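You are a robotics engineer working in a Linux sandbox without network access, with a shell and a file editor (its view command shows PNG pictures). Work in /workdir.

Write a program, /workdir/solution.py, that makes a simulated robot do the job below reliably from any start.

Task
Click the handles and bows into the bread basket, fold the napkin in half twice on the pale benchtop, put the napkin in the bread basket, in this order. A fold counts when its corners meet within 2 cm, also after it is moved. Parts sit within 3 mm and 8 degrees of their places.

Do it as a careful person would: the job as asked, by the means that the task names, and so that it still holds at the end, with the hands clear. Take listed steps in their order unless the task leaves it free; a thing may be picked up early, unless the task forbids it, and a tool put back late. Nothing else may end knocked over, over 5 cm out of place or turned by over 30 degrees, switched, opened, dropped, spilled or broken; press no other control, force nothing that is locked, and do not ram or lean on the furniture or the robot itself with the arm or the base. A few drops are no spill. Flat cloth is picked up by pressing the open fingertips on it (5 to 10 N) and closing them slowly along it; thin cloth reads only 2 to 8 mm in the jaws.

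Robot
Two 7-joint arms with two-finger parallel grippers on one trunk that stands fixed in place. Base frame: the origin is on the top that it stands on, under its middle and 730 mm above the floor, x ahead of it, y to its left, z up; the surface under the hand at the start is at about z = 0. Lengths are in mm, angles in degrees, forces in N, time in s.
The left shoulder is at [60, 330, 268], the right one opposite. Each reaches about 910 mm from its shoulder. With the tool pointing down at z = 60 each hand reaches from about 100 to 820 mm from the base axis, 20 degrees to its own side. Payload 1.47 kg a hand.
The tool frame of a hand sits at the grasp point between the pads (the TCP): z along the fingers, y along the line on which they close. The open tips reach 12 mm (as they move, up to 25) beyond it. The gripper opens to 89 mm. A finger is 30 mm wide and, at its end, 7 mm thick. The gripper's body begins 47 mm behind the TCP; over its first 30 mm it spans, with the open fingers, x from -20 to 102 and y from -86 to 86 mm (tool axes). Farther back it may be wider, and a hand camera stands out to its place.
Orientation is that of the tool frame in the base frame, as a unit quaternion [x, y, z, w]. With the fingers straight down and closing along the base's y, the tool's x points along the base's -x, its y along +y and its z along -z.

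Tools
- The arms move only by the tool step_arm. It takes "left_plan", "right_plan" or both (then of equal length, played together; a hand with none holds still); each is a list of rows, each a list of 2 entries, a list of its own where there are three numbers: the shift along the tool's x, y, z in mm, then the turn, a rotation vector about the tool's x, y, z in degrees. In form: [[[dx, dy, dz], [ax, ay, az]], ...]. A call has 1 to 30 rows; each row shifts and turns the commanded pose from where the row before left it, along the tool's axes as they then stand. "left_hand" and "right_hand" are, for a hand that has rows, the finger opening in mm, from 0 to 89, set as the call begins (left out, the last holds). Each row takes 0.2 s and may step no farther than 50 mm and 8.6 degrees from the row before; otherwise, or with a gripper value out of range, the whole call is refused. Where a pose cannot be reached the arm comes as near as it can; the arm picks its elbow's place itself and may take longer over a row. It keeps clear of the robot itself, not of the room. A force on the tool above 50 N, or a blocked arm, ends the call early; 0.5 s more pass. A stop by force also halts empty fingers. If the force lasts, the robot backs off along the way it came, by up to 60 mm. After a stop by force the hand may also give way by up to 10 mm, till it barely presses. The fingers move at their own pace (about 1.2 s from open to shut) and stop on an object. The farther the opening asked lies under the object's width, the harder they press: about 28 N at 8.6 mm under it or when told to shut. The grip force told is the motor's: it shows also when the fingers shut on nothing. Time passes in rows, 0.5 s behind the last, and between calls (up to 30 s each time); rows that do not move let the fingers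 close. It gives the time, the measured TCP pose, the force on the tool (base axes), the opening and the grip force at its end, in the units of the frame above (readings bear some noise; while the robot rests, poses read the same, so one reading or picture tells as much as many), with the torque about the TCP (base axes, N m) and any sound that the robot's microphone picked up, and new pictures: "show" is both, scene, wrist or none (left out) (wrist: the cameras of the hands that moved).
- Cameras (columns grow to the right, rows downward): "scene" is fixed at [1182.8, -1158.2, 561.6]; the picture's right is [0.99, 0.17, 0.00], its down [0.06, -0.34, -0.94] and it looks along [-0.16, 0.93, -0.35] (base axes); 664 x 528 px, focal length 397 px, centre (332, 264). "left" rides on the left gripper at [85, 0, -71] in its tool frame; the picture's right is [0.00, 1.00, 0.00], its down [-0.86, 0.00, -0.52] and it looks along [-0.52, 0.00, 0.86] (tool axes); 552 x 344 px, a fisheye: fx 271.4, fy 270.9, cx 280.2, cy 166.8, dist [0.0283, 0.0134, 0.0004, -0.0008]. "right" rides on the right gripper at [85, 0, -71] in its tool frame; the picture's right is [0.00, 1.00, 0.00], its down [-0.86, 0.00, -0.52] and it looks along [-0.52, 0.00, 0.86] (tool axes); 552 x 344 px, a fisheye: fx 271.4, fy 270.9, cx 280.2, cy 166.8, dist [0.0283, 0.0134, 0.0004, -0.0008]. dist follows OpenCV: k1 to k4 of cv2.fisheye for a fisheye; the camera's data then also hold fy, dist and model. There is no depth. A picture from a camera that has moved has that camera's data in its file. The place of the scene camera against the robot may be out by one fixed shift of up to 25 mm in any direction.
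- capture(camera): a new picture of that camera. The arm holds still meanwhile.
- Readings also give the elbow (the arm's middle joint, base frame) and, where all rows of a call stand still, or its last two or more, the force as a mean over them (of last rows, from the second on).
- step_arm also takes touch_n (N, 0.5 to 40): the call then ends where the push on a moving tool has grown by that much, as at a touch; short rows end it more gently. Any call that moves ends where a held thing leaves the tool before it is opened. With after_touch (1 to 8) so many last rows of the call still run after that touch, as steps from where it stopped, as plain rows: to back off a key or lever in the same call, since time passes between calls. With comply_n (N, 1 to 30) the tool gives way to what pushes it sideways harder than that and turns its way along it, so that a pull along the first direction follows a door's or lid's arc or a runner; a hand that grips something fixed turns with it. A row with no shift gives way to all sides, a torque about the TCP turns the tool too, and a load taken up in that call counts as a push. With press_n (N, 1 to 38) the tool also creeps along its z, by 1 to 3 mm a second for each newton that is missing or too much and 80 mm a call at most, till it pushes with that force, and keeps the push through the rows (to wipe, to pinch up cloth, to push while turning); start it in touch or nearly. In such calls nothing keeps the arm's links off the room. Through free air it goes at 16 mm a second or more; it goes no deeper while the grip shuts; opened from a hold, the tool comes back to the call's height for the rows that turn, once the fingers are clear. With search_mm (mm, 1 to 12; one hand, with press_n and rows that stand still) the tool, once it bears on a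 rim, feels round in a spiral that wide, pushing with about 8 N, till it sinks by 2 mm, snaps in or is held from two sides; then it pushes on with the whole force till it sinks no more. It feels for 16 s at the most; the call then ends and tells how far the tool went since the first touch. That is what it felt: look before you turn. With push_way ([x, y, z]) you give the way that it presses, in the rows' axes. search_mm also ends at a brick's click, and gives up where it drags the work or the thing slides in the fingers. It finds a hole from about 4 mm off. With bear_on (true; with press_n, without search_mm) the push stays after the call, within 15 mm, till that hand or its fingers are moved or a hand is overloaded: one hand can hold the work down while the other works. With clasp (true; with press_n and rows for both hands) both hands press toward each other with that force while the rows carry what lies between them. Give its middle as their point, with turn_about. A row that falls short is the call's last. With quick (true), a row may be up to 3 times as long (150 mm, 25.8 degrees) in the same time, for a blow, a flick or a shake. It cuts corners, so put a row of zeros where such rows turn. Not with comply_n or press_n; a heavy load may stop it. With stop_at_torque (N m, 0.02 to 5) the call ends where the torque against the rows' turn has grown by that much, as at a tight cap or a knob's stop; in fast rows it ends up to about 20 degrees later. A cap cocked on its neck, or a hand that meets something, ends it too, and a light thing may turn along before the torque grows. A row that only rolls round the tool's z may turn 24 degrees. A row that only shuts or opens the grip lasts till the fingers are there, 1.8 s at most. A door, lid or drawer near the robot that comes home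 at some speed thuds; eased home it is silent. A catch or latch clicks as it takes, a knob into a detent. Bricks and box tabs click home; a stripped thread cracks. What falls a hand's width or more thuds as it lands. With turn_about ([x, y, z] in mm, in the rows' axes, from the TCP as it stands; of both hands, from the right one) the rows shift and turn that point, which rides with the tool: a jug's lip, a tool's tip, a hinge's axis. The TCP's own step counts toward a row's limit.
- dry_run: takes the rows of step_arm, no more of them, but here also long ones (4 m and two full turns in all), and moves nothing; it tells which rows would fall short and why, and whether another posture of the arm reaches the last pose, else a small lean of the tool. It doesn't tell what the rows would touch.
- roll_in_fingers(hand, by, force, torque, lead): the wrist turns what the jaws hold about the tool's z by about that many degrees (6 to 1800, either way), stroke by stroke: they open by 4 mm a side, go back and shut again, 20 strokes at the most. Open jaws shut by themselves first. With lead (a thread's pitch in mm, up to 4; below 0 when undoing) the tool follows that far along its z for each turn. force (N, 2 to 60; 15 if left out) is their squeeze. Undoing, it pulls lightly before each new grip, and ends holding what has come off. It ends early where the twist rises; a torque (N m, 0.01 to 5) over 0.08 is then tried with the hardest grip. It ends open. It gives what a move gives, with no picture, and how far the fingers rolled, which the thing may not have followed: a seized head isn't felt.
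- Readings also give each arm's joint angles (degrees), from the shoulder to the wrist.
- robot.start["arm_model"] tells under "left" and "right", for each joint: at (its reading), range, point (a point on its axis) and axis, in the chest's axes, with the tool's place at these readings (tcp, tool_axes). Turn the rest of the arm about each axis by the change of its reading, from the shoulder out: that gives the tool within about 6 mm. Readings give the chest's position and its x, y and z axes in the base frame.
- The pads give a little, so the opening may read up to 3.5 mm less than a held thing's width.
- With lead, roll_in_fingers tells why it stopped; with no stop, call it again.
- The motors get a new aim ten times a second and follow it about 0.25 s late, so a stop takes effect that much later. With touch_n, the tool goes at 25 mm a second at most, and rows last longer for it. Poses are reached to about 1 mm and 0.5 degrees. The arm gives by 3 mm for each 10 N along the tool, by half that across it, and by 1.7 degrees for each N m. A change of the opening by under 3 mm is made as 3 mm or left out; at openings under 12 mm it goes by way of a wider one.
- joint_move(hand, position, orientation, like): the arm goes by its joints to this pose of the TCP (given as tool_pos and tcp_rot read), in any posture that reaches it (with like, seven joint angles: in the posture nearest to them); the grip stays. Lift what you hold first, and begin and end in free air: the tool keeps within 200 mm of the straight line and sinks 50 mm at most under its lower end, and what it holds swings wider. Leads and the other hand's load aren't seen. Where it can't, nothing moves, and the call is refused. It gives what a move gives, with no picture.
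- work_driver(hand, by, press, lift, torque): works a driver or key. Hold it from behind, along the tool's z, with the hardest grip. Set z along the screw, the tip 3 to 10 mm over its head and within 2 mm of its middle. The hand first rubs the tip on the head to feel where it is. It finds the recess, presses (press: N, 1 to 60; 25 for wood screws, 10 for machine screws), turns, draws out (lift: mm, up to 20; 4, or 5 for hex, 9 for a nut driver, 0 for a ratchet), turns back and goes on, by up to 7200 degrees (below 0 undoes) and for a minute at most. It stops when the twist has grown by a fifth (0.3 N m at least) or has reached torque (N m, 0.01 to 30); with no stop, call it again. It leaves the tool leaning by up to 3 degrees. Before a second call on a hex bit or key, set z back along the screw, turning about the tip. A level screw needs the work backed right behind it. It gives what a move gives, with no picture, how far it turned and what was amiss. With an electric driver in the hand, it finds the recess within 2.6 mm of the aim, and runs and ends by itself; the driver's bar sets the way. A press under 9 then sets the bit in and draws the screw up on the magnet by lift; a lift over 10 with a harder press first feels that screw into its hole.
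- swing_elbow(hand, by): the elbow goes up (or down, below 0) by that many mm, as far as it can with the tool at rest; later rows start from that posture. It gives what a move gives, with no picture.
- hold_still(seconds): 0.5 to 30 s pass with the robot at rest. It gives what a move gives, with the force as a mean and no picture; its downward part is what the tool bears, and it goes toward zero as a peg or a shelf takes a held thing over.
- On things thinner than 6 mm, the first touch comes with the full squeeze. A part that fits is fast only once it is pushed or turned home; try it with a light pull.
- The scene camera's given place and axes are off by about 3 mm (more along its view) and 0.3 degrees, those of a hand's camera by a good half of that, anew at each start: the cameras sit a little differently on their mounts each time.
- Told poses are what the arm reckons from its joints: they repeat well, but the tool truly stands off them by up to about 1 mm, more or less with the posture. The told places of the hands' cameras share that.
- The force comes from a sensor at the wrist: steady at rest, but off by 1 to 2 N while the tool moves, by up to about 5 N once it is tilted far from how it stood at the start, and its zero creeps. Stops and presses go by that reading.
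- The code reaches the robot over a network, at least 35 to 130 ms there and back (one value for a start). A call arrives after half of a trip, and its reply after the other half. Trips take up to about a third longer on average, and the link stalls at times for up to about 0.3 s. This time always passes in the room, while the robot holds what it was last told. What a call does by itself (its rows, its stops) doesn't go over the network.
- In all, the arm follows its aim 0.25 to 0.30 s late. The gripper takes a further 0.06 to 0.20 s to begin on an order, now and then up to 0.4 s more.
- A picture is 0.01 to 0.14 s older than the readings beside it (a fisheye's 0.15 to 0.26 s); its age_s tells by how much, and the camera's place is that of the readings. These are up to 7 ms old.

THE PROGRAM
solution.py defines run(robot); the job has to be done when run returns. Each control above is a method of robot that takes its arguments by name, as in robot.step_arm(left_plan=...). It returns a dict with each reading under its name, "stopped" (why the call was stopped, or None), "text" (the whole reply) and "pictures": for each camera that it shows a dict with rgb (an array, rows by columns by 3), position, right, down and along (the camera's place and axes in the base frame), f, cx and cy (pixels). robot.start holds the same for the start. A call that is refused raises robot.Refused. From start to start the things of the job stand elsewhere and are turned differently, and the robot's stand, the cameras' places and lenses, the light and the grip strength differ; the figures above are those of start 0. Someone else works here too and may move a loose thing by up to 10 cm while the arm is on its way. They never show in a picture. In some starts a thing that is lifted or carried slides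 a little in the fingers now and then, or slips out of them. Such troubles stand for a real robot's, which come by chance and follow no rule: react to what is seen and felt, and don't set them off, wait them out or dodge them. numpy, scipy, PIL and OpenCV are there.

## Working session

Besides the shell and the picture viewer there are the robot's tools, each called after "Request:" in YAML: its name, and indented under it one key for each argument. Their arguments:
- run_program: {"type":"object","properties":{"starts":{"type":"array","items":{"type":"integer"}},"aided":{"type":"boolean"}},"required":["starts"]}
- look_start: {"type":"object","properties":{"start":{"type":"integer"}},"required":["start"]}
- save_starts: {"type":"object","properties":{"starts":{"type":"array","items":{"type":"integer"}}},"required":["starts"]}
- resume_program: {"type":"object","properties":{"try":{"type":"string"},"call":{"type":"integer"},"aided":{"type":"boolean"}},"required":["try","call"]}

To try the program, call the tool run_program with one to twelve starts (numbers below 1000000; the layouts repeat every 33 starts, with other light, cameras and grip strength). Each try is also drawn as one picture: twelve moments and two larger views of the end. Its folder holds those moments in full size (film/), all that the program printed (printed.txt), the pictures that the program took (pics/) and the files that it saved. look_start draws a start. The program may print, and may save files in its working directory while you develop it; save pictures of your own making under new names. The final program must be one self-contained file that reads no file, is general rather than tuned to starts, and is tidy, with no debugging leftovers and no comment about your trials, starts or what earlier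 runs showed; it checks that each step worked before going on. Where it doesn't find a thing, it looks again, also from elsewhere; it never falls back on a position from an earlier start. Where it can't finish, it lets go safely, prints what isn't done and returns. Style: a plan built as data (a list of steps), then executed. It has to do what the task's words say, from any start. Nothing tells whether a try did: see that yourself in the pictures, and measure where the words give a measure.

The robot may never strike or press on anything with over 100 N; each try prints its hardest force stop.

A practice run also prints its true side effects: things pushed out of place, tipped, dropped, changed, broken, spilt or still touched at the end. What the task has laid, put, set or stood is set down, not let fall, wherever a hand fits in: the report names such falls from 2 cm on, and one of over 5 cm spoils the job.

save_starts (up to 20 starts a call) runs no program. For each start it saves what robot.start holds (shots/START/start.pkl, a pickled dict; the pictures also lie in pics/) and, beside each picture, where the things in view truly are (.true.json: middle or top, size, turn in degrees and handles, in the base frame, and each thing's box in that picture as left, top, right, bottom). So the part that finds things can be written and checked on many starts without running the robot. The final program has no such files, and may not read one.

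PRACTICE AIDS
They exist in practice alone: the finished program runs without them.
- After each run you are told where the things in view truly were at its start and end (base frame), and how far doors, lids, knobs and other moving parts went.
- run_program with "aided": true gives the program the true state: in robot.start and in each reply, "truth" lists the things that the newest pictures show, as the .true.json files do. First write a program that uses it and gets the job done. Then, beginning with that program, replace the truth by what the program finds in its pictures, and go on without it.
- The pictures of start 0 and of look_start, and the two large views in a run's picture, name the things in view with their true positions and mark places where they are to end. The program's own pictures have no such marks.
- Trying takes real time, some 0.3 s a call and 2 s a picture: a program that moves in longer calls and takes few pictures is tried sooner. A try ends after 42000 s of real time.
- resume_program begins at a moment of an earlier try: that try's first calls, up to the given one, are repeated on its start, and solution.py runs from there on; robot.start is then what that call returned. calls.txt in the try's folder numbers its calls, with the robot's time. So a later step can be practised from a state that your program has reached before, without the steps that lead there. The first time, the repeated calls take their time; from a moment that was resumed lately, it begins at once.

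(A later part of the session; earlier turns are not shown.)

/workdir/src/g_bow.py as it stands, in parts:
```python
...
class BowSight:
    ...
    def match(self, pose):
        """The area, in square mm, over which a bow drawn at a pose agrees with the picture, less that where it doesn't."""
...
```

Request:
run_program:
  starts: [113,129,116,118,117,119,136,108,112,122,125,132]
  aided: true

```text
start 113: the program ran to its end; ended at 1807 s after 1053 calls; force stops 0; side effects: bb cloth is still touched; picture: runs/119_start113/film.png
truly, at the start (base frame, mm): rope handle middle [344.0, -665.0, 44.0], turned 103.0 degrees; rope handle middle [333.0, -616.0, 44.0], turned 103.0 degrees; twine bow middle [238.0, -565.0, 14.0], turned -91.0 degrees; twine bow middle [249.0, -427.0, 10.0], turned -38.0 degrees; twine bow middle [326.0, -432.0, 19.0], turned 169.0 degrees; napkin middle [72.0, -180.0, 13.0], its own corners [[213.0, -233.0, 9.0], [148.0, -230.0, 1.0], [-28.0, -67.0, 1.0], [51.0, -247.0, 1.0]], 30% lying open; pale benchtop top [70.0, -220.0, 0.0], turned 90.0 degrees; bread basket top [255.0, 90.0, 5.0], turned 90.0 degrees; lantern foot middle [-215.0, -665.0, 83.0], turned 90.0 degrees; bread basket middle [255.0, 90.0, 23.0], turned 90.0 degrees; handle board middle [319.0, -558.0, 11.0], turned 103.0 degrees; dyed twine ball middle [-275.0, -785.0, 34.0], turned -50.0 degrees; wound flower pot middle [-215.0, -515.0, 38.0], turned 90.0 degrees
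truly, at the end (base frame, mm): rope handle middle [254.0, -33.0, 68.0], turned 90.0 degrees; rope handle middle [253.0, 202.0, 68.0], turned 90.0 degrees; twine bow middle [136.0, 14.0, 49.0], turned -89.0 degrees; twine bow middle [136.0, 84.0, 49.0], turned -89.0 degrees; twine bow middle [136.0, 154.0, 49.0], turned -90.0 degrees; napkin middle [351.0, -123.0, 13.0], its own corners [[427.0, -69.0, 2.0], [276.0, -57.0, 1.0], [400.0, -126.0, 20.0], [425.0, -114.0, 10.0]], 20% lying open; pale benchtop top [70.0, -220.0, 0.0], turned 90.0 degrees; bread basket top [253.0, 85.0, 5.0], turned 90.0 degrees; bread basket middle [253.0, 85.0, 23.0], turned 90.0 degrees; handle board middle [319.0, -558.0, 11.0], turned 103.0 degrees

start 129: the program ran to its end; ended at 2002 s after 1152 calls; force stops 1, the hardest at 50 N; side effects: none; picture: runs/119_start129/film.png
truly, at the start (base frame, mm): rope handle middle [318.0, -665.0, 44.0], turned 88.0 degrees; rope handle middle [319.0, -615.0, 44.0], turned 88.0 degrees; twine bow middle [256.0, -505.0, 19.0], turned 71.0 degrees; twine bow middle [415.0, -560.0, 14.0], turned 88.0 degrees; twine bow middle [363.0, -435.0, 19.0], turned -168.0 degrees; napkin middle [89.0, -167.0, 14.0], its own corners [[225.0, -218.0, 1.0], [154.0, -207.0, 1.0], [-45.0, -77.0, 1.0], [87.0, -229.0, 1.0]], 26% lying open; pale benchtop top [70.0, -220.0, 0.0], turned 90.0 degrees; bread basket top [255.0, 90.0, 5.0], turned 90.0 degrees; handle board middle [321.0, -555.0, 11.0], turned 88.0 degrees; bread basket middle [255.0, 90.0, 23.0], turned 90.0 degrees
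truly, at the end (base frame, mm): rope handle middle [225.0, 134.0, 68.0], turned -159.0 degrees; twine bow middle [247.0, 220.0, 19.0], turned -70.0 degrees; twine bow middle [415.0, -560.0, 14.0], turned 88.0 degrees; napkin middle [378.0, -134.0, 4.0], its own corners [[444.0, -221.0, 2.0], [440.0, -216.0, 1.0], [456.0, -193.0, 1.0], [452.0, -211.0, 1.0]], 26% lying open; pale benchtop top [70.0, -220.0, 0.0], turned 90.0 degrees; bread basket top [335.0, 177.0, 5.0], turned -158.0 degrees; bread basket middle [335.0, 177.0, 23.0], turned -158.0 degrees; handle board middle [321.0, -555.0, 11.0], turned 88.0 degrees

start 116: the program ran to its end; ended at 1658 s after 981 calls; force stops 0; side effects: none; picture: runs/119_start116/film.png
truly, at the start (base frame, mm): rope handle middle [399.0, -200.0, 44.0], turned 99.0 degrees; rope handle middle [392.0, -151.0, 44.0], turned 99.0 degrees; twine bow middle [305.0, 10.0, 19.0], turned 176.0 degrees; twine bow middle [409.0, -37.0, 25.0], turned 99.0 degrees; twine bow middle [418.0, 35.0, 19.0], turned 180.0 degrees; napkin middle [253.0, 190.0, 14.0], its own corners [[396.0, 155.0, 1.0], [322.0, 159.0, 1.0], [102.0, 259.0, 1.0], [259.0, 126.0, 1.0]], 31% lying open; pale benchtop top [120.0, 230.0, 0.0], turned 90.0 degrees; bread basket top [305.0, 540.0, 5.0], turned 90.0 degrees; handle board middle [382.0, -92.0, 11.0], turned 99.0 degrees; bread basket middle [305.0, 540.0, 23.0], turned 90.0 degrees
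truly, at the end (base frame, mm): rope handle middle [303.0, 430.0, 68.0], turned 94.0 degrees; rope handle middle [289.0, 665.0, 68.0], turned 93.0 degrees; twine bow middle [179.0, 541.0, 49.0], turned -86.0 degrees; twine bow middle [175.0, 611.0, 49.0], turned 95.0 degrees; twine bow middle [183.0, 471.0, 49.0], turned -86.0 degrees; napkin middle [427.0, 233.0, 5.0], its own corners [[495.0, 153.0, 1.0], [502.0, 159.0, 5.0], [502.0, 155.0, 5.0], [505.0, 177.0, 1.0]], 26% lying open; pale benchtop top [120.0, 230.0, 0.0], turned 90.0 degrees; bread basket top [296.0, 548.0, 5.0], turned 93.0 degrees; handle board middle [382.0, -92.0, 11.0], turned 99.0 degrees; dyed twine ball middle [-105.0, 795.0, 31.0], turned -50.0 degrees; bread basket middle [296.0, 548.0, 23.0], turned 93.0 degrees

start 118: the program ran to its end; ended at 1844 s after 1054 calls; force stops 0; side effects: bb cloth is still touched; picture: runs/119_start118/film.png
truly, at the start (base frame, mm): rope handle middle [322.0, -180.0, 44.0], turned 78.0 degrees; rope handle middle [333.0, -131.0, 44.0], turned 78.0 degrees; twine bow middle [301.0, 17.0, 14.0], turned -92.0 degrees; twine bow middle [361.0, -110.0, 19.0], turned 147.0 degrees; twine bow middle [421.0, -29.0, 16.0], turned 45.0 degrees; napkin middle [229.0, 179.0, 15.0], its own corners [[383.0, 175.0, 1.0], [291.0, 179.0, 1.0], [80.0, 221.0, 1.0], [237.0, 121.0, 1.0]], 27% lying open; pale benchtop top [120.0, 230.0, 0.0], turned 90.0 degrees; bread basket top [305.0, 540.0, 5.0], turned 90.0 degrees; handle board middle [345.0, -72.0, 11.0], turned 78.0 degrees; bread basket middle [305.0, 540.0, 23.0], turned 90.0 degrees
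truly, at the end (base frame, mm): rope handle middle [299.0, 419.0, 68.0], turned 90.0 degrees; rope handle middle [300.0, 654.0, 68.0], turned 90.0 degrees; twine bow middle [182.0, 607.0, 49.0], turned -92.0 degrees; twine bow middle [182.0, 537.0, 49.0], turned -91.0 degrees; twine bow middle [182.0, 467.0, 49.0], turned 90.0 degrees; napkin middle [208.0, 222.0, 18.0], its own corners [[302.0, 269.0, 1.0], [209.0, 209.0, 4.0], [251.0, 112.0, 10.0], [254.0, 255.0, 15.0]], 18% lying open; pale benchtop top [120.0, 230.0, 0.0], turned 90.0 degrees; bread basket top [299.0, 537.0, 5.0], turned 90.0 degrees; handle board middle [345.0, -72.0, 11.0], turned 78.0 degrees; bread basket middle [299.0, 537.0, 23.0], turned 90.0 degrees; dyed twine ball middle [-105.0, 795.0, 31.0], turned -50.0 degrees

start 117: the program ran to its end; ended at 1148 s after 716 calls; force stops 1, the hardest at 50 N; side effects: none; picture: runs/119_start117/film.png
truly, at the start (base frame, mm): rope handle middle [329.0, -607.0, 44.0], turned 88.0 degrees; rope handle middle [331.0, -557.0, 44.0], turned 88.0 degrees; twine bow middle [379.0, -370.0, 19.0], turned 17.0 degrees; twine bow middle [310.0, -363.0, 19.0], turned 42.0 degrees; napkin middle [131.0, -168.0, 16.0], its own corners [[253.0, -235.0, 1.0], [198.0, -221.0, 1.0], [-18.0, -93.0, 1.0], [117.0, -207.0, 9.0]], 26% lying open; pale benchtop top [120.0, -170.0, 0.0], turned 90.0 degrees; bread basket top [305.0, 140.0, 5.0], turned 90.0 degrees; lantern foot middle [-165.0, -615.0, 83.0], turned 90.0 degrees; bread basket middle [305.0, 140.0, 23.0], turned 90.0 degrees; dyed twine ball middle [-225.0, -735.0, 34.0], turned -50.0 degrees; wound flower pot middle [-165.0, -465.0, 38.0], turned 90.0 degrees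; handle board middle [333.0, -497.0, 11.0], turned 88.0 degrees
truly, at the end (base frame, mm): rope handle middle [303.0, 16.0, 68.0], turned 90.0 degrees; rope handle middle [302.0, 251.0, 68.0], turned 90.0 degrees; twine bow middle [185.0, 133.0, 49.0], turned 90.0 degrees; twine bow middle [184.0, 203.0, 49.0], turned -100.0 degrees; twine bow middle [185.0, 63.0, 49.0], turned -90.0 degrees; napkin middle [292.0, 120.0, 10.0], its own corners [[372.0, 194.0, 6.0], [357.0, 180.0, 10.0], [371.0, 190.0, 9.0], [369.0, 168.0, 14.0]], 24% lying open; pale benchtop top [120.0, -170.0, 0.0], turned 90.0 degrees; bread basket top [302.0, 134.0, 5.0], turned 90.0 degrees; bread basket middle [302.0, 134.0, 23.0], turned 90.0 degrees

start 119: the program ran to its end; ended at 1983 s after 1228 calls; force stops 0; side effects: bb cloth is still touched; picture: runs/119_start119/film.png
truly, at the start (base frame, mm): rope handle middle [370.0, -499.0, 44.0], turned 86.0 degrees; rope handle middle [374.0, -449.0, 44.0], turned 86.0 degrees; twine bow middle [415.0, -258.0, 16.0], turned -160.0 degrees; twine bow middle [417.0, -341.0, 25.0], turned 86.0 degrees; twine bow middle [346.0, -246.0, 10.0], turned -64.0 degrees; napkin middle [241.0, -78.0, 14.0], its own corners [[370.0, -173.0, 1.0], [303.0, -131.0, 1.0], [110.0, 34.0, 1.0], [184.0, -138.0, 1.0]], 29% lying open; pale benchtop top [120.0, -70.0, 0.0], turned 90.0 degrees; bread basket top [305.0, 240.0, 5.0], turned 90.0 degrees; handle board middle [378.0, -389.0, 11.0], turned 86.0 degrees; bread basket middle [305.0, 240.0, 23.0], turned 90.0 degrees
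truly, at the end (base frame, mm): rope handle middle [302.0, 118.0, 68.0], turned 90.0 degrees; rope handle middle [303.0, 353.0, 68.0], turned 90.0 degrees; twine bow middle [185.0, 165.0, 49.0], turned -89.0 degrees; napkin middle [275.0, -47.0, 7.0], its own corners [[253.0, 129.0, 58.0], [293.0, -123.0, 5.0], [337.0, -243.0, 5.0], [439.0, 32.0, 1.0]], 63% lying open; pale benchtop top [120.0, -70.0, 0.0], turned 90.0 degrees; bread basket top [303.0, 235.0, 5.0], turned 90.0 degrees; bread basket middle [303.0, 235.0, 23.0], turned 90.0 degrees; handle board middle [378.0, -388.0, 11.0], turned 86.0 degrees

start 136: the program ran to its end; ended at 1874 s after 1173 calls; force stops 0; side effects: none; picture: runs/119_start136/film.png
truly, at the start (base frame, mm): rope handle middle [410.0, -567.0, 44.0], turned 91.0 degrees; rope handle middle [409.0, -517.0, 44.0], turned 91.0 degrees; twine bow middle [339.0, -362.0, 17.0], turned -45.0 degrees; twine bow middle [473.0, -417.0, 19.0], turned -103.0 degrees; twine bow middle [445.0, -322.0, 19.0], turned -47.0 degrees; napkin middle [241.0, -151.0, 15.0], its own corners [[370.0, -219.0, 1.0], [311.0, -204.0, 1.0], [131.0, -47.0, 1.0], [212.0, -187.0, 7.0]], 24% lying open; pale benchtop top [170.0, -120.0, 0.0], turned 90.0 degrees; bread basket top [355.0, 190.0, 5.0], turned 90.0 degrees; handle board middle [408.0, -457.0, 11.0], turned 91.0 degrees; bread basket middle [355.0, 190.0, 23.0], turned 90.0 degrees
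truly, at the end (base frame, mm): rope handle middle [352.0, 67.0, 68.0], turned 90.0 degrees; rope handle middle [352.0, 302.0, 68.0], turned 90.0 degrees; twine bow middle [235.0, 184.0, 49.0], turned -90.0 degrees; twine bow middle [235.0, 114.0, 49.0], turned 91.0 degrees; twine bow middle [234.0, 254.0, 49.0], turned -89.0 degrees; napkin middle [331.0, 174.0, 9.0], its own corners [[404.0, 245.0, 6.0], [403.0, 248.0, 6.0], [405.0, 245.0, 7.0], [408.0, 240.0, 11.0]], 24% lying open; pale benchtop top [170.0, -120.0, 0.0], turned 90.0 degrees; bread basket top [352.0, 185.0, 5.0], turned 90.0 degrees; bread basket middle [352.0, 185.0, 23.0], turned 90.0 degrees

start 108: the program ran to its end; ended at 1718 s after 1020 calls; force stops 0; side effects: bb cloth is still touched; picture: runs/119_start108/film.png
truly, at the start (base frame, mm): rope handle middle [755.0, -378.0, 44.0], turned 133.0 degrees; rope handle middle [721.0, -341.0, 44.0], turned 133.0 degrees; twine bow middle [598.0, -181.0, 10.0], turned 100.0 degrees; twine bow middle [732.0, -292.0, 19.0], turned -109.0 degrees; twine bow middle [605.0, -322.0, 11.0], turned 133.0 degrees; napkin middle [324.0, -122.0, 14.0], its own corners [[468.0, -103.0, 2.0], [411.0, -124.0, 1.0], [164.0, -89.0, 2.0], [318.0, -154.0, 1.0]], 31% lying open; pale benchtop top [276.0, -247.0, 0.0], turned 135.0 degrees; bread basket top [187.0, 103.0, 5.0], turned 135.0 degrees; bread basket middle [187.0, 103.0, 23.0], turned 135.0 degrees; wound flower pot middle [283.0, -657.0, 38.0], turned 135.0 degrees; handle board middle [680.0, -298.0, 11.0], turned 133.0 degrees; lantern foot middle [389.0, -764.0, 83.0], turned 135.0 degrees
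truly, at the end (base frame, mm): rope handle middle [270.0, 15.0, 68.0], turned 135.0 degrees; rope handle middle [103.0, 181.0, 68.0], turned 135.0 degrees; twine bow middle [103.0, 15.0, 49.0], turned -45.0 degrees; twine bow middle [153.0, -35.0, 49.0], turned -46.0 degrees; twine bow middle [54.0, 64.0, 49.0], turned 133.0 degrees; napkin middle [426.0, 10.0, 7.0], its own corners [[226.0, -47.0, 21.0], [457.0, 85.0, 5.0], [590.0, -78.0, 1.0], [410.0, 129.0, 1.0]], 38% lying open; pale benchtop top [276.0, -247.0, 0.0], turned 135.0 degrees; bread basket top [186.0, 98.0, 5.0], turned 135.0 degrees; bread basket middle [186.0, 98.0, 23.0], turned 135.0 degrees; handle board middle [679.0, -299.0, 11.0], turned 133.0 degrees

start 112: the program ran to its end; ended at 2002 s after 1121 calls; force stops 0; side effects: none; picture: runs/119_start112/film.png
truly, at the start (base frame, mm): rope handle middle [762.0, -318.0, 44.0], turned 160.0 degrees; rope handle middle [714.0, -302.0, 44.0], turned 160.0 degrees; twine bow middle [643.0, -343.0, 18.0], turned 46.0 degrees; twine bow middle [622.0, -232.0, 25.0], turned 160.0 degrees; twine bow middle [538.0, -259.0, 20.0], turned -121.0 degrees; napkin middle [331.0, -230.0, 14.0], its own corners [[470.0, -168.0, 1.0], [417.0, -215.0, 1.0], [173.0, -256.0, 1.0], [355.0, -283.0, 1.0]], 26% lying open; pale benchtop top [276.0, -247.0, 0.0], turned 135.0 degrees; bread basket top [187.0, 103.0, 5.0], turned 135.0 degrees; bread basket middle [187.0, 103.0, 23.0], turned 135.0 degrees; wound flower pot middle [283.0, -657.0, 38.0], turned 135.0 degrees; handle board middle [658.0, -282.0, 11.0], turned 160.0 degrees; lantern foot middle [389.0, -764.0, 83.0], turned 135.0 degrees
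truly, at the end (base frame, mm): rope handle middle [544.0, -449.0, 33.0], turned -104.0 degrees; rope handle middle [102.0, 187.0, 68.0], turned 135.0 degrees; twine bow middle [643.0, -343.0, 18.0], turned 46.0 degrees; twine bow middle [622.0, -232.0, 25.0], turned 160.0 degrees; twine bow middle [538.0, -259.0, 20.0], turned -121.0 degrees; napkin middle [324.0, -168.0, 19.0], its own corners [[413.0, -140.0, 1.0], [321.0, -100.0, 12.0], [403.0, -148.0, 1.0], [311.0, -154.0, 8.0]], 17% lying open; pale benchtop top [276.0, -247.0, 0.0], turned 135.0 degrees; bread basket top [184.0, 104.0, 5.0], turned 135.0 degrees; bread basket middle [184.0, 104.0, 23.0], turned 135.0 degrees; handle board middle [658.0, -282.0, 11.0], turned 160.0 degrees; lantern foot middle [389.0, -764.0, 83.0], turned 135.0 degrees; wound flower pot middle [283.0, -657.0, 38.0], turned 135.0 degrees; dyed twine ball middle [432.0, -891.0, 34.0], turned -5.0 degrees

start 122: the program ran to its end; ended at 1828 s after 1103 calls; force stops 1, the hardest at 50 N; side effects: none; picture: runs/119_start122/film.png
truly, at the start (base frame, mm): rope handle middle [681.0, -418.0, 44.0], turned 108.0 degrees; rope handle middle [666.0, -371.0, 44.0], turned 108.0 degrees; twine bow middle [699.0, -315.0, 19.0], turned 93.0 degrees; twine bow middle [644.0, -183.0, 19.0], turned 1.0 degrees; twine bow middle [540.0, -223.0, 14.0], turned -81.0 degrees; napkin middle [355.0, -200.0, 14.0], its own corners [[485.0, -141.0, 1.0], [439.0, -181.0, 1.0], [195.0, -230.0, 1.0], [393.0, -236.0, 1.0]], 27% lying open; pale benchtop top [276.0, -247.0, 0.0], turned 135.0 degrees; bread basket top [187.0, 103.0, 5.0], turned 135.0 degrees; wound flower pot middle [283.0, -658.0, 38.0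], turned 135.0 degrees; lantern foot middle [389.0, -764.0, 83.0], turned 135.0 degrees; handle board middle [648.0, -314.0, 11.0], turned 108.0 degrees
truly, at the end (base frame, mm): rope handle middle [270.0, 15.0, 68.0], turned 135.0 degrees; rope handle middle [104.0, 182.0, 68.0], turned 135.0 degrees; twine bow middle [104.0, 15.0, 49.0], turned -45.0 degrees; twine bow middle [54.0, 65.0, 49.0], turned -45.0 degrees; twine bow middle [153.0, -34.0, 49.0], turned -47.0 degrees; napkin middle [439.0, -80.0, 2.0], its own corners [[441.0, 138.0, 1.0], [619.0, -51.0, 1.0], [436.0, -259.0, 18.0], [254.0, -48.0, 4.0]], 82% lying open; pale benchtop top [276.0, -247.0, 0.0], turned 135.0 degrees; bread basket top [187.0, 98.0, 5.0], turned 135.0 degrees; lantern foot middle [389.0, -764.0, 83.0], turned 135.0 degrees; handle board middle [644.0, -309.0, 11.0], turned 109.0 degrees; wound flower pot middle [283.0, -658.0, 38.0], turned 135.0 degrees; dyed twine ball middle [431.0, -891.0, 34.0], turned -5.0 degrees

start 125: the program ran to its end; ended at 2007 s after 1238 calls; force stops 0; side effects: none; picture: runs/119_start125/film.png
truly, at the start (base frame, mm): rope handle middle [748.0, -373.0, 44.0], turned 137.0 degrees; rope handle middle [711.0, -339.0, 44.0], turned 137.0 degrees; twine bow middle [551.0, -219.0, 16.0], turned 137.0 degrees; twine bow middle [694.0, -302.0, 19.0], turned 51.0 degrees; twine bow middle [622.0, -150.0, 14.0], turned -175.0 degrees; napkin middle [284.0, -130.0, 11.0], its own corners [[433.0, -96.0, 1.0], [372.0, -124.0, 1.0], [117.0, -152.0, 1.0], [305.0, -188.0, 1.0]], 27% lying open; pale benchtop top [276.0, -247.0, 0.0], turned 135.0 degrees; bread basket top [187.0, 103.0, 5.0], turned 135.0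 degrees; bread basket middle [187.0, 103.0, 23.0], turned 135.0 degrees; handle board middle [667.0, -299.0, 11.0], turned 137.0 degrees
truly, at the end (base frame, mm): rope handle middle [586.0, -445.0, 7.0], turned 121.0 degrees; rope handle middle [623.0, -513.0, 7.0], turned 60.0 degrees; twine bow middle [551.0, -219.0, 16.0], turned 137.0 degrees; twine bow middle [694.0, -302.0, 19.0], turned 51.0 degrees; twine bow middle [622.0, -150.0, 14.0], turned -175.0 degrees; napkin middle [305.0, -121.0, 17.0], its own corners [[398.0, -198.0, 1.0], [375.0, -179.0, 2.0], [387.0, -137.0, 6.0], [347.0, -47.0, 5.0]], 25% lying open; pale benchtop top [276.0, -247.0, 0.0], turned 135.0 degrees; bread basket middle [187.0, 103.0, 23.0], turned 135.0 degrees; handle board middle [667.0, -299.0, 11.0], turned 137.0 degrees

start 132: the program ran to its end; ended at 1751 s after 1055 calls; force stops 0; side effects: bb cloth is still touched; picture: runs/119_start132/film.png
truly, at the start (base frame, mm): rope handle middle [727.0, -399.0, 44.0], turned 127.0 degrees; rope handle middle [697.0, -359.0, 44.0], turned 127.0 degrees; twine bow middle [600.0, -175.0, 10.0], turned -1.0 degrees; twine bow middle [540.0, -291.0, 14.0], turned -55.0 degrees; twine bow middle [633.0, -356.0, 19.0], turned -54.0 degrees; napkin middle [361.0, -149.0, 13.0], its own corners [[512.0, -134.0, 2.0], [431.0, -145.0, 1.0], [192.0, -148.0, 1.0], [344.0, -217.0, 1.0]], 29% lying open; pale benchtop top [276.0, -247.0, 0.0], turned 135.0 degrees; bread basket top [187.0, 103.0, 5.0], turned 135.0 degrees; handle board middle [661.0, -311.0, 11.0], turned 127.0 degrees; wound flower pot middle [283.0, -657.0, 38.0], turned 135.0 degrees; bread basket middle [187.0, 103.0, 23.0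], turned 135.0 degrees; lantern foot middle [389.0, -764.0, 83.0], turned 135.0 degrees
truly, at the end (base frame, mm): rope handle middle [269.0, 14.0, 68.0], turned -45.0 degrees; rope handle middle [103.0, 179.0, 68.0], turned 135.0 degrees; napkin middle [385.0, -8.0, 16.0], its own corners [[406.0, 45.0, 21.0], [344.0, -38.0, 1.0], [449.0, 95.0, 12.0], [386.0, 55.0, 28.0]], 23% lying open; pale benchtop top [276.0, -247.0, 0.0], turned 135.0 degrees; bread basket top [186.0, 97.0, 5.0], turned 135.0 degrees; bread basket middle [186.0, 97.0, 23.0], turned 135.0 degrees; handle board middle [661.0, -311.0, 11.0], turned 127.0 degrees
```

```bash
cd /workdir
for s in 113 129 116 118 117 119 136 108 112 122 125 132; do echo "=== $s $(grep -c setback runs/119_start$s/log.txt) $(grep '^END\|PARTS TIME' runs/119_start$s/log.txt | cut -c1-40)"; sed -n '/^NAPKIN/,$p' runs/119_start$s/log.txt | python3 -c "
import sys,re
o=[]
for l in sys.stdin:
    l=l.strip()
    if m:=re.match(r'NAP t(\d+).* d(\S+) area (\S+)',l): o.append(m[3][1:] if not(o and o[-1].startswith('land')) else m[3][1:]+'d'+str(max(eval(m[2])) if float(m[3])<.4 else sorted(eval(m[2]))[1]))
    elif l.startswith('=='): o.append({'draw_out':'D','draw_aside':'A','dangle':'DANGLE','hang_by_hem':'H','hang_by_pair':'P','hang_on':'O','put_down':'_'}[l[3:]])
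    elif l.startswith('landed'): o.append('land')
    elif l.startswith('setback'): o.append('<'+l[9:90]+'>')
    elif l.startswith('done'): o.append('OK:'+l[6:])
    elif l.startswith('LEFT'): o.append(l)
print(' '.join(o))"; done
```

```text
=== 113 2 END 706 basket [312,221] 0 ['[-118,-1,68
.19 D .25 _ .26 land DANGLE .21 P .50 _ .56 P .69 _ .73 P .90 _ .91 H .93 OK:spread the napkin land .54d4 OK:fold the napkin in half land .29d64 <fold it in half again): the layers do not lie in line: the napkin measures [180. > _ .28 land DANGLE .21 D .21 _ .27 P .43 O .55 O .46 _ .48 land DANGLE .21 D <spread the napkin): the napkin is nowhere to be seen> _ .20
=== 129 15 PARTS TIMEOUT
.28 D .22 _ .29 P .72 _ .76 P .62 O .47 _ .48 land DANGLE .24 D .19 O .56 O .52 O <spread the napkin): the napkin would not open out> _ .71 <spread the napkin): the fingers did not get hold of the napkin> _ .68 P .76 _ .78 P .90 _ .92 H .92 H .95 OK:spread the napkin land .54d4 OK:fold the napkin in half land
=== 116 1 END 557 basket [302,223] 0 ['[-117,0,68]
.32 P .76 _ .74 P .71 _ .69 P .78 _ .75 P .60 _ .65 land DANGLE .23 D <spread the napkin): the napkin is nowhere to be seen> _ .22 land DANGLE .20 land DANGLE .19 D .13 O .27 _ .31 land DANGLE .23 D .18 O .76 _ .76 H .95 OK:spread the napkin land .53d13 OK:fold the napkin in half land .28d26 OK:fold it in half again
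=== 118 3 END 740 basket [313,225] 0 ['[-118,0,68]
.29 P .52 O .74 _ .78 land DANGLE .21 <spread the napkin): the napkin has left the fingers> _ .23 land DANGLE .21 D .19 O .24 _ .20 land DANGLE .21 D .26 O .58 O .36 _ .35 land DANGLE .17 D <spread the napkin): the napkin is nowhere to be seen> _ .19 land DANGLE .19 land DANGLE .19 D .23 O .28 _ .37
=== 117 0 END 753 basket [310,220] 0 ['[-118,-1,68
.27 D .23 O .79 _ .80 H .97 OK:spread the napkin land .53d26 OK:fold the napkin in half land .28d25 OK:fold it in half again .28 land .26d27 OK:lay it in the basket LEFT []
=== 119 3 END 882 basket [310,218] 0 ['[-117,1,68]
.31 P .95 _ .01 H .96 OK:spread the napkin land .53d16 OK:fold the napkin in half land .30d77 <fold it in half again): the layers do not lie in line: the napkin measures [187. > _ .29 land DANGLE .20 P .26 _ .29 land DANGLE .19 P .34 _ .34 land DANGLE .24 P .25 _ .26 land DANGLE .19 D .24 O <spread the napkin): the napkin would not open out> _ .39 land DANGLE .19 P .51 O .70 _ .67
=== 136 4 END 803 basket [311,221] 0 ['[-118,0,68]
.25 D .21 O .67 O .91 _ .91 H .92 OK:spread the napkin land .54d10 OK:fold the napkin in half land .29d34 <fold it in half again): the layers do not lie in line: the napkin measures [168. > _ .29 land DANGLE .28 D .14 _ .23 P .44 <spread the napkin): the fingers did not get hold of the napkin> _ .49 P .77 _ .79 P .94 _ .97 H .97 OK:spread the napkin land .53d4 OK:fold the napkin in half land .27d36 OK:fold it in half again .27 land .25d11 OK:lay it in the basket LEFT []
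=== 108 3 END 617 basket [314,226] 0 ['[-118,-1,68
.32 P .66 <spread the napkin): the napkin could not be carried: stopped in row 4 (right hand> _ .36 land DANGLE .26 P .60 O .36 _ .34 land DANGLE .21 D .16 _ .20 land DANGLE .18 D <spread the napkin): the napkin is nowhere to be seen> _ .17 land DANGLE .16 land DANGLE .15 D <spread the napkin): the napkin is nowhere to be seen> _ .16 land DANGLE .15 land DANGLE .14 D .17 O .55 O .37 _ .42 D .34 _ .40
=== 112 6 PARTS TIMEOUT
.28 D .23 O .61 O .95 _ .90 H .97 OK:spread the napkin land .55d11 OK:fold the napkin in half land .31d116 <fold it in half again): the layers do not lie in line: the napkin measures [212. > _ .31 land DANGLE .22 D .18 _ .21 land DANGLE .23 P .34 _ .34 land DANGLE .17 P .26 _ .29 land DANGLE .22 D .27 O <spread the napkin): the napkin would not open out> _ .30 land DANGLE .22 P .35 _ .38 land DANGLE .20
=== 122 4 END 728 basket [312,226] 0 ['[-117,0,68]
.29 D .27 O .77 _ .82 land A .81 H .97 OK:spread the napkin land .53d22 OK:fold the napkin in half land .30d48 <fold it in half again): the layers do not lie in line: the napkin measures [167. > _ .29 land DANGLE .24 D .28 O .43 O .81 _ .83 H .89 P .86 _ .88 H .88 H .90 H .89 H <spread the napkin): the napkin would not open out> _ .90 H .89
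=== 125 8 PARTS TIMEOUT
.29 D .14 _ .28 P .83 _ .83 land A .84 H .96 OK:spread the napkin land .52d3 OK:fold the napkin in half land .28d37 <fold it in half again): the layers do not lie in line: the napkin measures [168. > _ .28 land DANGLE .25 P .29 _ .28 land DANGLE .21 D <spread the napkin): the napkin is nowhere to be seen> _ .24 P .43 O .79 _ .82 land DANGLE .35 D .38 O .40 _ .40 land DANGLE .27
=== 132 2 END 649 basket [311,224] 0 ['[-117,0,68]
.30 D .31 O .48 O .69 _ .70 land A .69 H .97 OK:spread the napkin land .53d21 OK:fold the napkin in half land .28d39 <fold it in half again): the layers do not lie in line: the napkin measures [168. > _ .28 land DANGLE .26 D .23 O .42 O .46 O .83 _ .85 H .97 OK:spread the napkin land .54d17 OK:fold the napkin in half land .29d85 <fold it in half again): the layers do not lie in line: the napkin measures [178. > _ .29 land DANGLE .27 D .22
```

```bash
cd /workdir && for s in 113 116 117 119 136 112 125; do echo "=== $s"; sed -n '/^NAPKIN/,$p' runs/119_start$s/log.txt | sed "s/^ *//; s/, /,/g; s/'//g" | awk '/^done: spread/{p=1} p{print} /fold it in half again/{p=0}' | grep -v "^done\|^setback\|^pair" | cut -c1-125; done
```

```text
=== 113
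pinch 32 [(l,c2:90,[133,185],2.3)]
pinch 32 [(r,c3:91,[-133,191],2.0)]
hanging t1276 n127 [[-147,-21,-34],[161,-16,-36],[162,-9,-32],[-144,-4,-30]] d[308,309,18,8,305,306]
landed t1280 n128 [[-150,22,5],[163,18,1],[165,22,1],[-149,22,1]] d[313,315,4,4,312,314]
let go [(l,2.3,0),(r,2.0,0)]
NAP t1307 n134 [[-150,22,5],[163,18,1],[165,22,1],[-149,22,1]] d[313,315,4,4,312,314] area 0.54 rect [318,160]
pinch 40 [(l,c3:155,[6,29],12.1),(r,c3:212,[7,166],13.3)]
pinch 44 [(l,c3:155,[6,29],10.1),(r,c3:212,[7,166],3.1)]
hanging t1343 n135 [[-116,33,7],[-97,28,17],[-95,86,1],[-96,85,1]] d[22,57,56,60,59,1]
landed t1348 n136 [[-38,33,4],[-21,30,1],[-47,76,4],[-42,90,1]] d[18,44,57,53,64,15]
let go [(l,10.1,0),(r,3.1,0)]
NAP t1361 n138 [[-39,31,4],[-21,30,1],[-47,76,1],[-43,90,1]] d[18,46,59,53,64,15] area 0.29 rect [180,160]
=== 116
pinch 32 [(r,c1:114,[-133,179],2.0)]
pinch 32 [(l,c0:83,[140,197],2.0)]
hanging t1548 n167 [[155,-2,-26],[-149,-15,-36],[-157,-23,-36],[147,-25,-32]] d[304,313,25,11,296,304]
landed t1551 n168 [[156,26,1],[-155,24,3],[-161,24,2],[146,24,8]] d[311,317,12,6,301,307]
let go [(l,2.0,0),(r,2.0,0)]
NAP t1579 n174 [[156,26,1],[-155,24,3],[-161,24,2],[145,23,8]] d[311,317,13,6,300,306] area 0.53 rect [319,158]
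pinch 40 [(l,c3:149,[-4,33],12.8),(r,c1:208,[-5,168],12.8)]
pinch 44 [(l,c3:149,[-4,33],3.2),(r,c1:208,[-5,168],3.2)]
hanging t1619 n175 [[-155,32,8],[-157,26,21],[-168,22,22],[-146,24,27]] d[14,22,22,12,13,23]
landed t1624 n176 [[-80,29,1],[-74,22,5],[-78,22,4],[-56,19,1]] d[10,8,26,4,19,22]
let go [(l,3.2,0),(r,3.2,0)]
NAP t1638 n178 [[-80,29,1],[-74,22,5],[-78,22,5],[-56,19,1]] d[10,8,26,4,19,23] area 0.28 rect [165,159]
=== 117
pinch 32 [(l,c1:107,[143,187],2.3)]
pinch 32 [(r,c2:110,[-125,193],2.1)]
hanging t992 n109 [[168,-24,-38],[153,0,2],[-147,-3,-31],[-145,-21,-34]] d[49,316,313,302,301,18]
landed t996 n110 [[165,16,4],[147,34,1],[-154,28,1],[-149,24,1]] d[26,319,314,301,296,6]
let go [(l,2.3,0),(r,2.1,0)]
NAP t1023 n116 [[165,16,3],[147,34,1],[-153,28,1],[-149,23,1]] d[26,318,314,300,296,6] area 0.53 rect [318,159]
!! step_arm 1042.6 stopped in row 2 (left hand): the held thing left the tool; the commanded pose is now the measured one
pinch 40 [(l,c1:142,[5,28],14.0),(r,c1:191,[7,164],12.9)]
pinch 44 [(l,c1:142,[5,28],3.7),(r,c1:191,[7,164],3.2)]
hanging t1060 n117 [[-95,19,18],[-111,40,27],[-105,22,18],[-106,13,32]] d[28,10,19,21,28,17]
landed t1065 n118 [[-6,10,1],[1,27,6],[-17,11,1],[-12,8,6]] d[19,11,8,25,23,8]
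let go [(l,3.7,0),(r,3.2,0)]
NAP t1078 n120 [[-6,10,1],[1,27,6],[-17,11,1],[-12,8,6]] d[19,11,8,25,23,8] area 0.28 rect [163,162]
=== 119
pinch 32 [(l,c2:112,[132,178],2.4)]
pinch 32 [(r,c1:106,[-133,191],2.0)]
hanging t1103 n115 [[-147,-29,-33],[-141,-3,-30],[165,-9,-32],[157,-39,-35]] d[27,313,304,306,300,31]
landed t1107 n116 [[-147,24,1],[-145,22,1],[167,22,1],[157,20,12]] d[3,314,304,312,302,15]
let go [(l,2.4,0),(r,2.0,0)]
NAP t1131 n122 [[-147,24,1],[-145,22,1],[167,21,1],[157,20,13]] d[3,314,304,312,302,16] area 0.53 rect [320,160]
pinch 40 [(l,c1:148,[4,28],12.8),(r,c1:206,[5,164],13.6)]
pinch 44 [(l,c1:148,[4,28],8.8),(r,c1:206,[5,164],2.4)]
hanging t1167 n123 [[-118,31,34],[-106,90,1],[-76,115,1],[-84,31,23]] d[68,99,36,39,67,87]
landed t1171 n124 [[-14,35,1],[-38,89,2],[-30,101,1],[-5,27,1]] d[60,68,12,14,71,78]
let go [(l,8.8,0),(r,2.4,0)]
NAP t1185 n126 [[-15,35,1],[-39,89,2],[-30,100,1],[-5,27,1]] d[60,67,13,14,71,77] area 0.30 rect [187,169]
=== 136
pinch 32 [(l,c1:93,[141,185],2.1)]
pinch 32 [(r,c0:74,[-126,197],2.1)]
hanging t1106 n123 [[-144,-7,-33],[160,-5,-28],[173,-19,-37],[-134,-46,-37]] d[304,317,40,21,297,308]
landed t1110 n124 [[-147,22,1],[165,24,1],[173,21,1],[-139,17,1]] d[312,320,9,9,304,312]
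let go [(l,2.1,0),(r,2.1,0)]
NAP t1134 n130 [[-147,22,1],[165,24,1],[173,21,1],[-138,17,1]] d[312,320,10,9,303,311] area 0.54 rect [320,160]
pinch 40 [(l,c3:150,[11,30],14.0),(r,c3:208,[8,166],14.0)]
pinch 44 [(l,c3:150,[11,30],3.2),(r,c3:208,[8,166],3.9)]
hanging t1171 n131 [[-107,28,8],[-108,21,21],[-99,16,18],[-122,14,27]] d[15,18,28,11,17,25]
landed t1176 n132 [[-29,31,2],[-10,19,2],[-3,9,1],[-17,21,6]] d[22,34,16,12,8,19]
let go [(l,3.2,0),(r,3.9,0)]
NAP t1189 n134 [[-29,31,2],[-10,19,1],[-3,9,1],[-17,22,5]] d[22,34,15,12,9,20] area 0.29 rect [168,168]
pinch 32 [(r,c2:111,[-125,191],2.1)]
pinch 32 [(l,c1:111,[146,184],2.3)]
hanging t1722 n185 [[162,-25,-36],[160,-16,-36],[-146,-1,-31],[-148,-18,-36]] d[9,309,310,306,308,18]
landed t1726 n186 [[160,20,3],[159,20,2],[-154,25,1],[-151,23,2]] d[1,314,311,313,310,4]
let go [(l,2.3,0),(r,2.1,0)]
NAP t1751 n192 [[160,20,3],[159,20,2],[-154,25,1],[-151,23,1]] d[1,314,311,313,310,4] area 0.53 rect [318,158]
pinch 40 [(l,c3:152,[1,30],13.1),(r,c3:208,[1,165],13.1)]
pinch 44 [(l,c3:152,[1,30],3.9),(r,c3:208,[1,165],3.7)]
hanging t1788 n193 [[-149,18,20],[-149,18,20],[-151,22,21],[-166,17,25]] d[0,5,18,5,18,16]
landed t1792 n194 [[-30,19,1],[-33,24,1],[-63,21,1],[-65,21,5]] d[6,33,35,30,32,4]
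let go [(l,3.9,0),(r,3.7,0)]
NAP t1806 n196 [[-30,20,1],[-33,24,1],[-63,21,1],[-66,21,5]] d[5,33,36,30,33,5] area 0.27 rect [160,161]
=== 112
pinch 32 [(l,c1:108,[147,185],1.9)]
pinch 32 [(r,c0:111,[-124,181],1.9)]
hanging t1184 n204 [[-145,-4,-35],[159,-8,-30],[171,-21,-37],[-138,-34,-36]] d[304,317,31,19,298,309]
landed t1188 n205 [[-149,23,1],[164,24,1],[173,22,1],[-138,21,1]] d[313,322,11,9,302,311]
let go [(l,1.9,0),(r,1.9,0)]
NAP t1216 n211 [[-149,23,1],[164,24,1],[173,22,1],[-138,21,1]] d[313,322,11,9,302,311] area 0.55 rect [331,159]
pinch 40 [(l,c3:150,[12,30],10.8),(r,c3:206,[9,166],14.4)]
pinch 44 [(l,c3:150,[12,30],8.8),(r,c3:206,[9,166],3.6)]
hanging t1254 n212 [[-129,91,1],[-125,101,1],[-99,23,18],[-105,19,34]] d[11,76,83,84,91,17]
landed t1259 n213 [[-58,118,1],[-21,109,1],[-12,22,1],[-5,19,1]] d[38,107,112,87,90,7]
let go [(l,8.8,0),(r,3.6,0)]
NAP t1272 n215 [[-63,118,1],[-21,106,1],[-13,22,1],[-4,18,1]] d[43,108,116,85,89,10] area 0.31 rect [212,183]
=== 125
pinch 32 [(l,c1:107,[141,188],1.9)]
pinch 32 [(r,c2:111,[-124,182],1.9)]
hanging t1242 n133 [[161,-18,-36],[156,-11,-35],[-151,-11,-31],[-149,-19,-34]] d[8,312,310,307,306,9]
landed t1246 n134 [[164,23,3],[161,23,2],[-153,25,1],[-152,23,1]] d[3,317,315,314,313,3]
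let go [(l,1.9,0),(r,1.9,0)]
NAP t1275 n140 [[163,23,2],[161,23,1],[-153,25,1],[-152,23,1]] d[2,316,315,314,313,3] area 0.52 rect [317,157]
pinch 40 [(l,c1:156,[5,31],15.2),(r,c1:210,[6,165],12.7)]
pinch 44 [(l,c1:156,[5,31],2.8),(r,c1:210,[6,165],2.8)]
hanging t1311 n141 [[-95,19,23],[-102,36,8],[-103,38,7],[-109,24,20]] d[24,26,15,2,18,20]
landed t1315 n142 [[-4,14,1],[-24,31,1],[-36,31,1],[-26,23,1]] d[26,37,24,13,9,13]
let go [(l,2.8,0),(r,2.8,0)]
NAP t1328 n144 [[-4,14,1],[-24,31,1],[-36,31,1],[-26,23,2]] d[26,37,24,13,9,13] area 0.28 rect [168,160]
```

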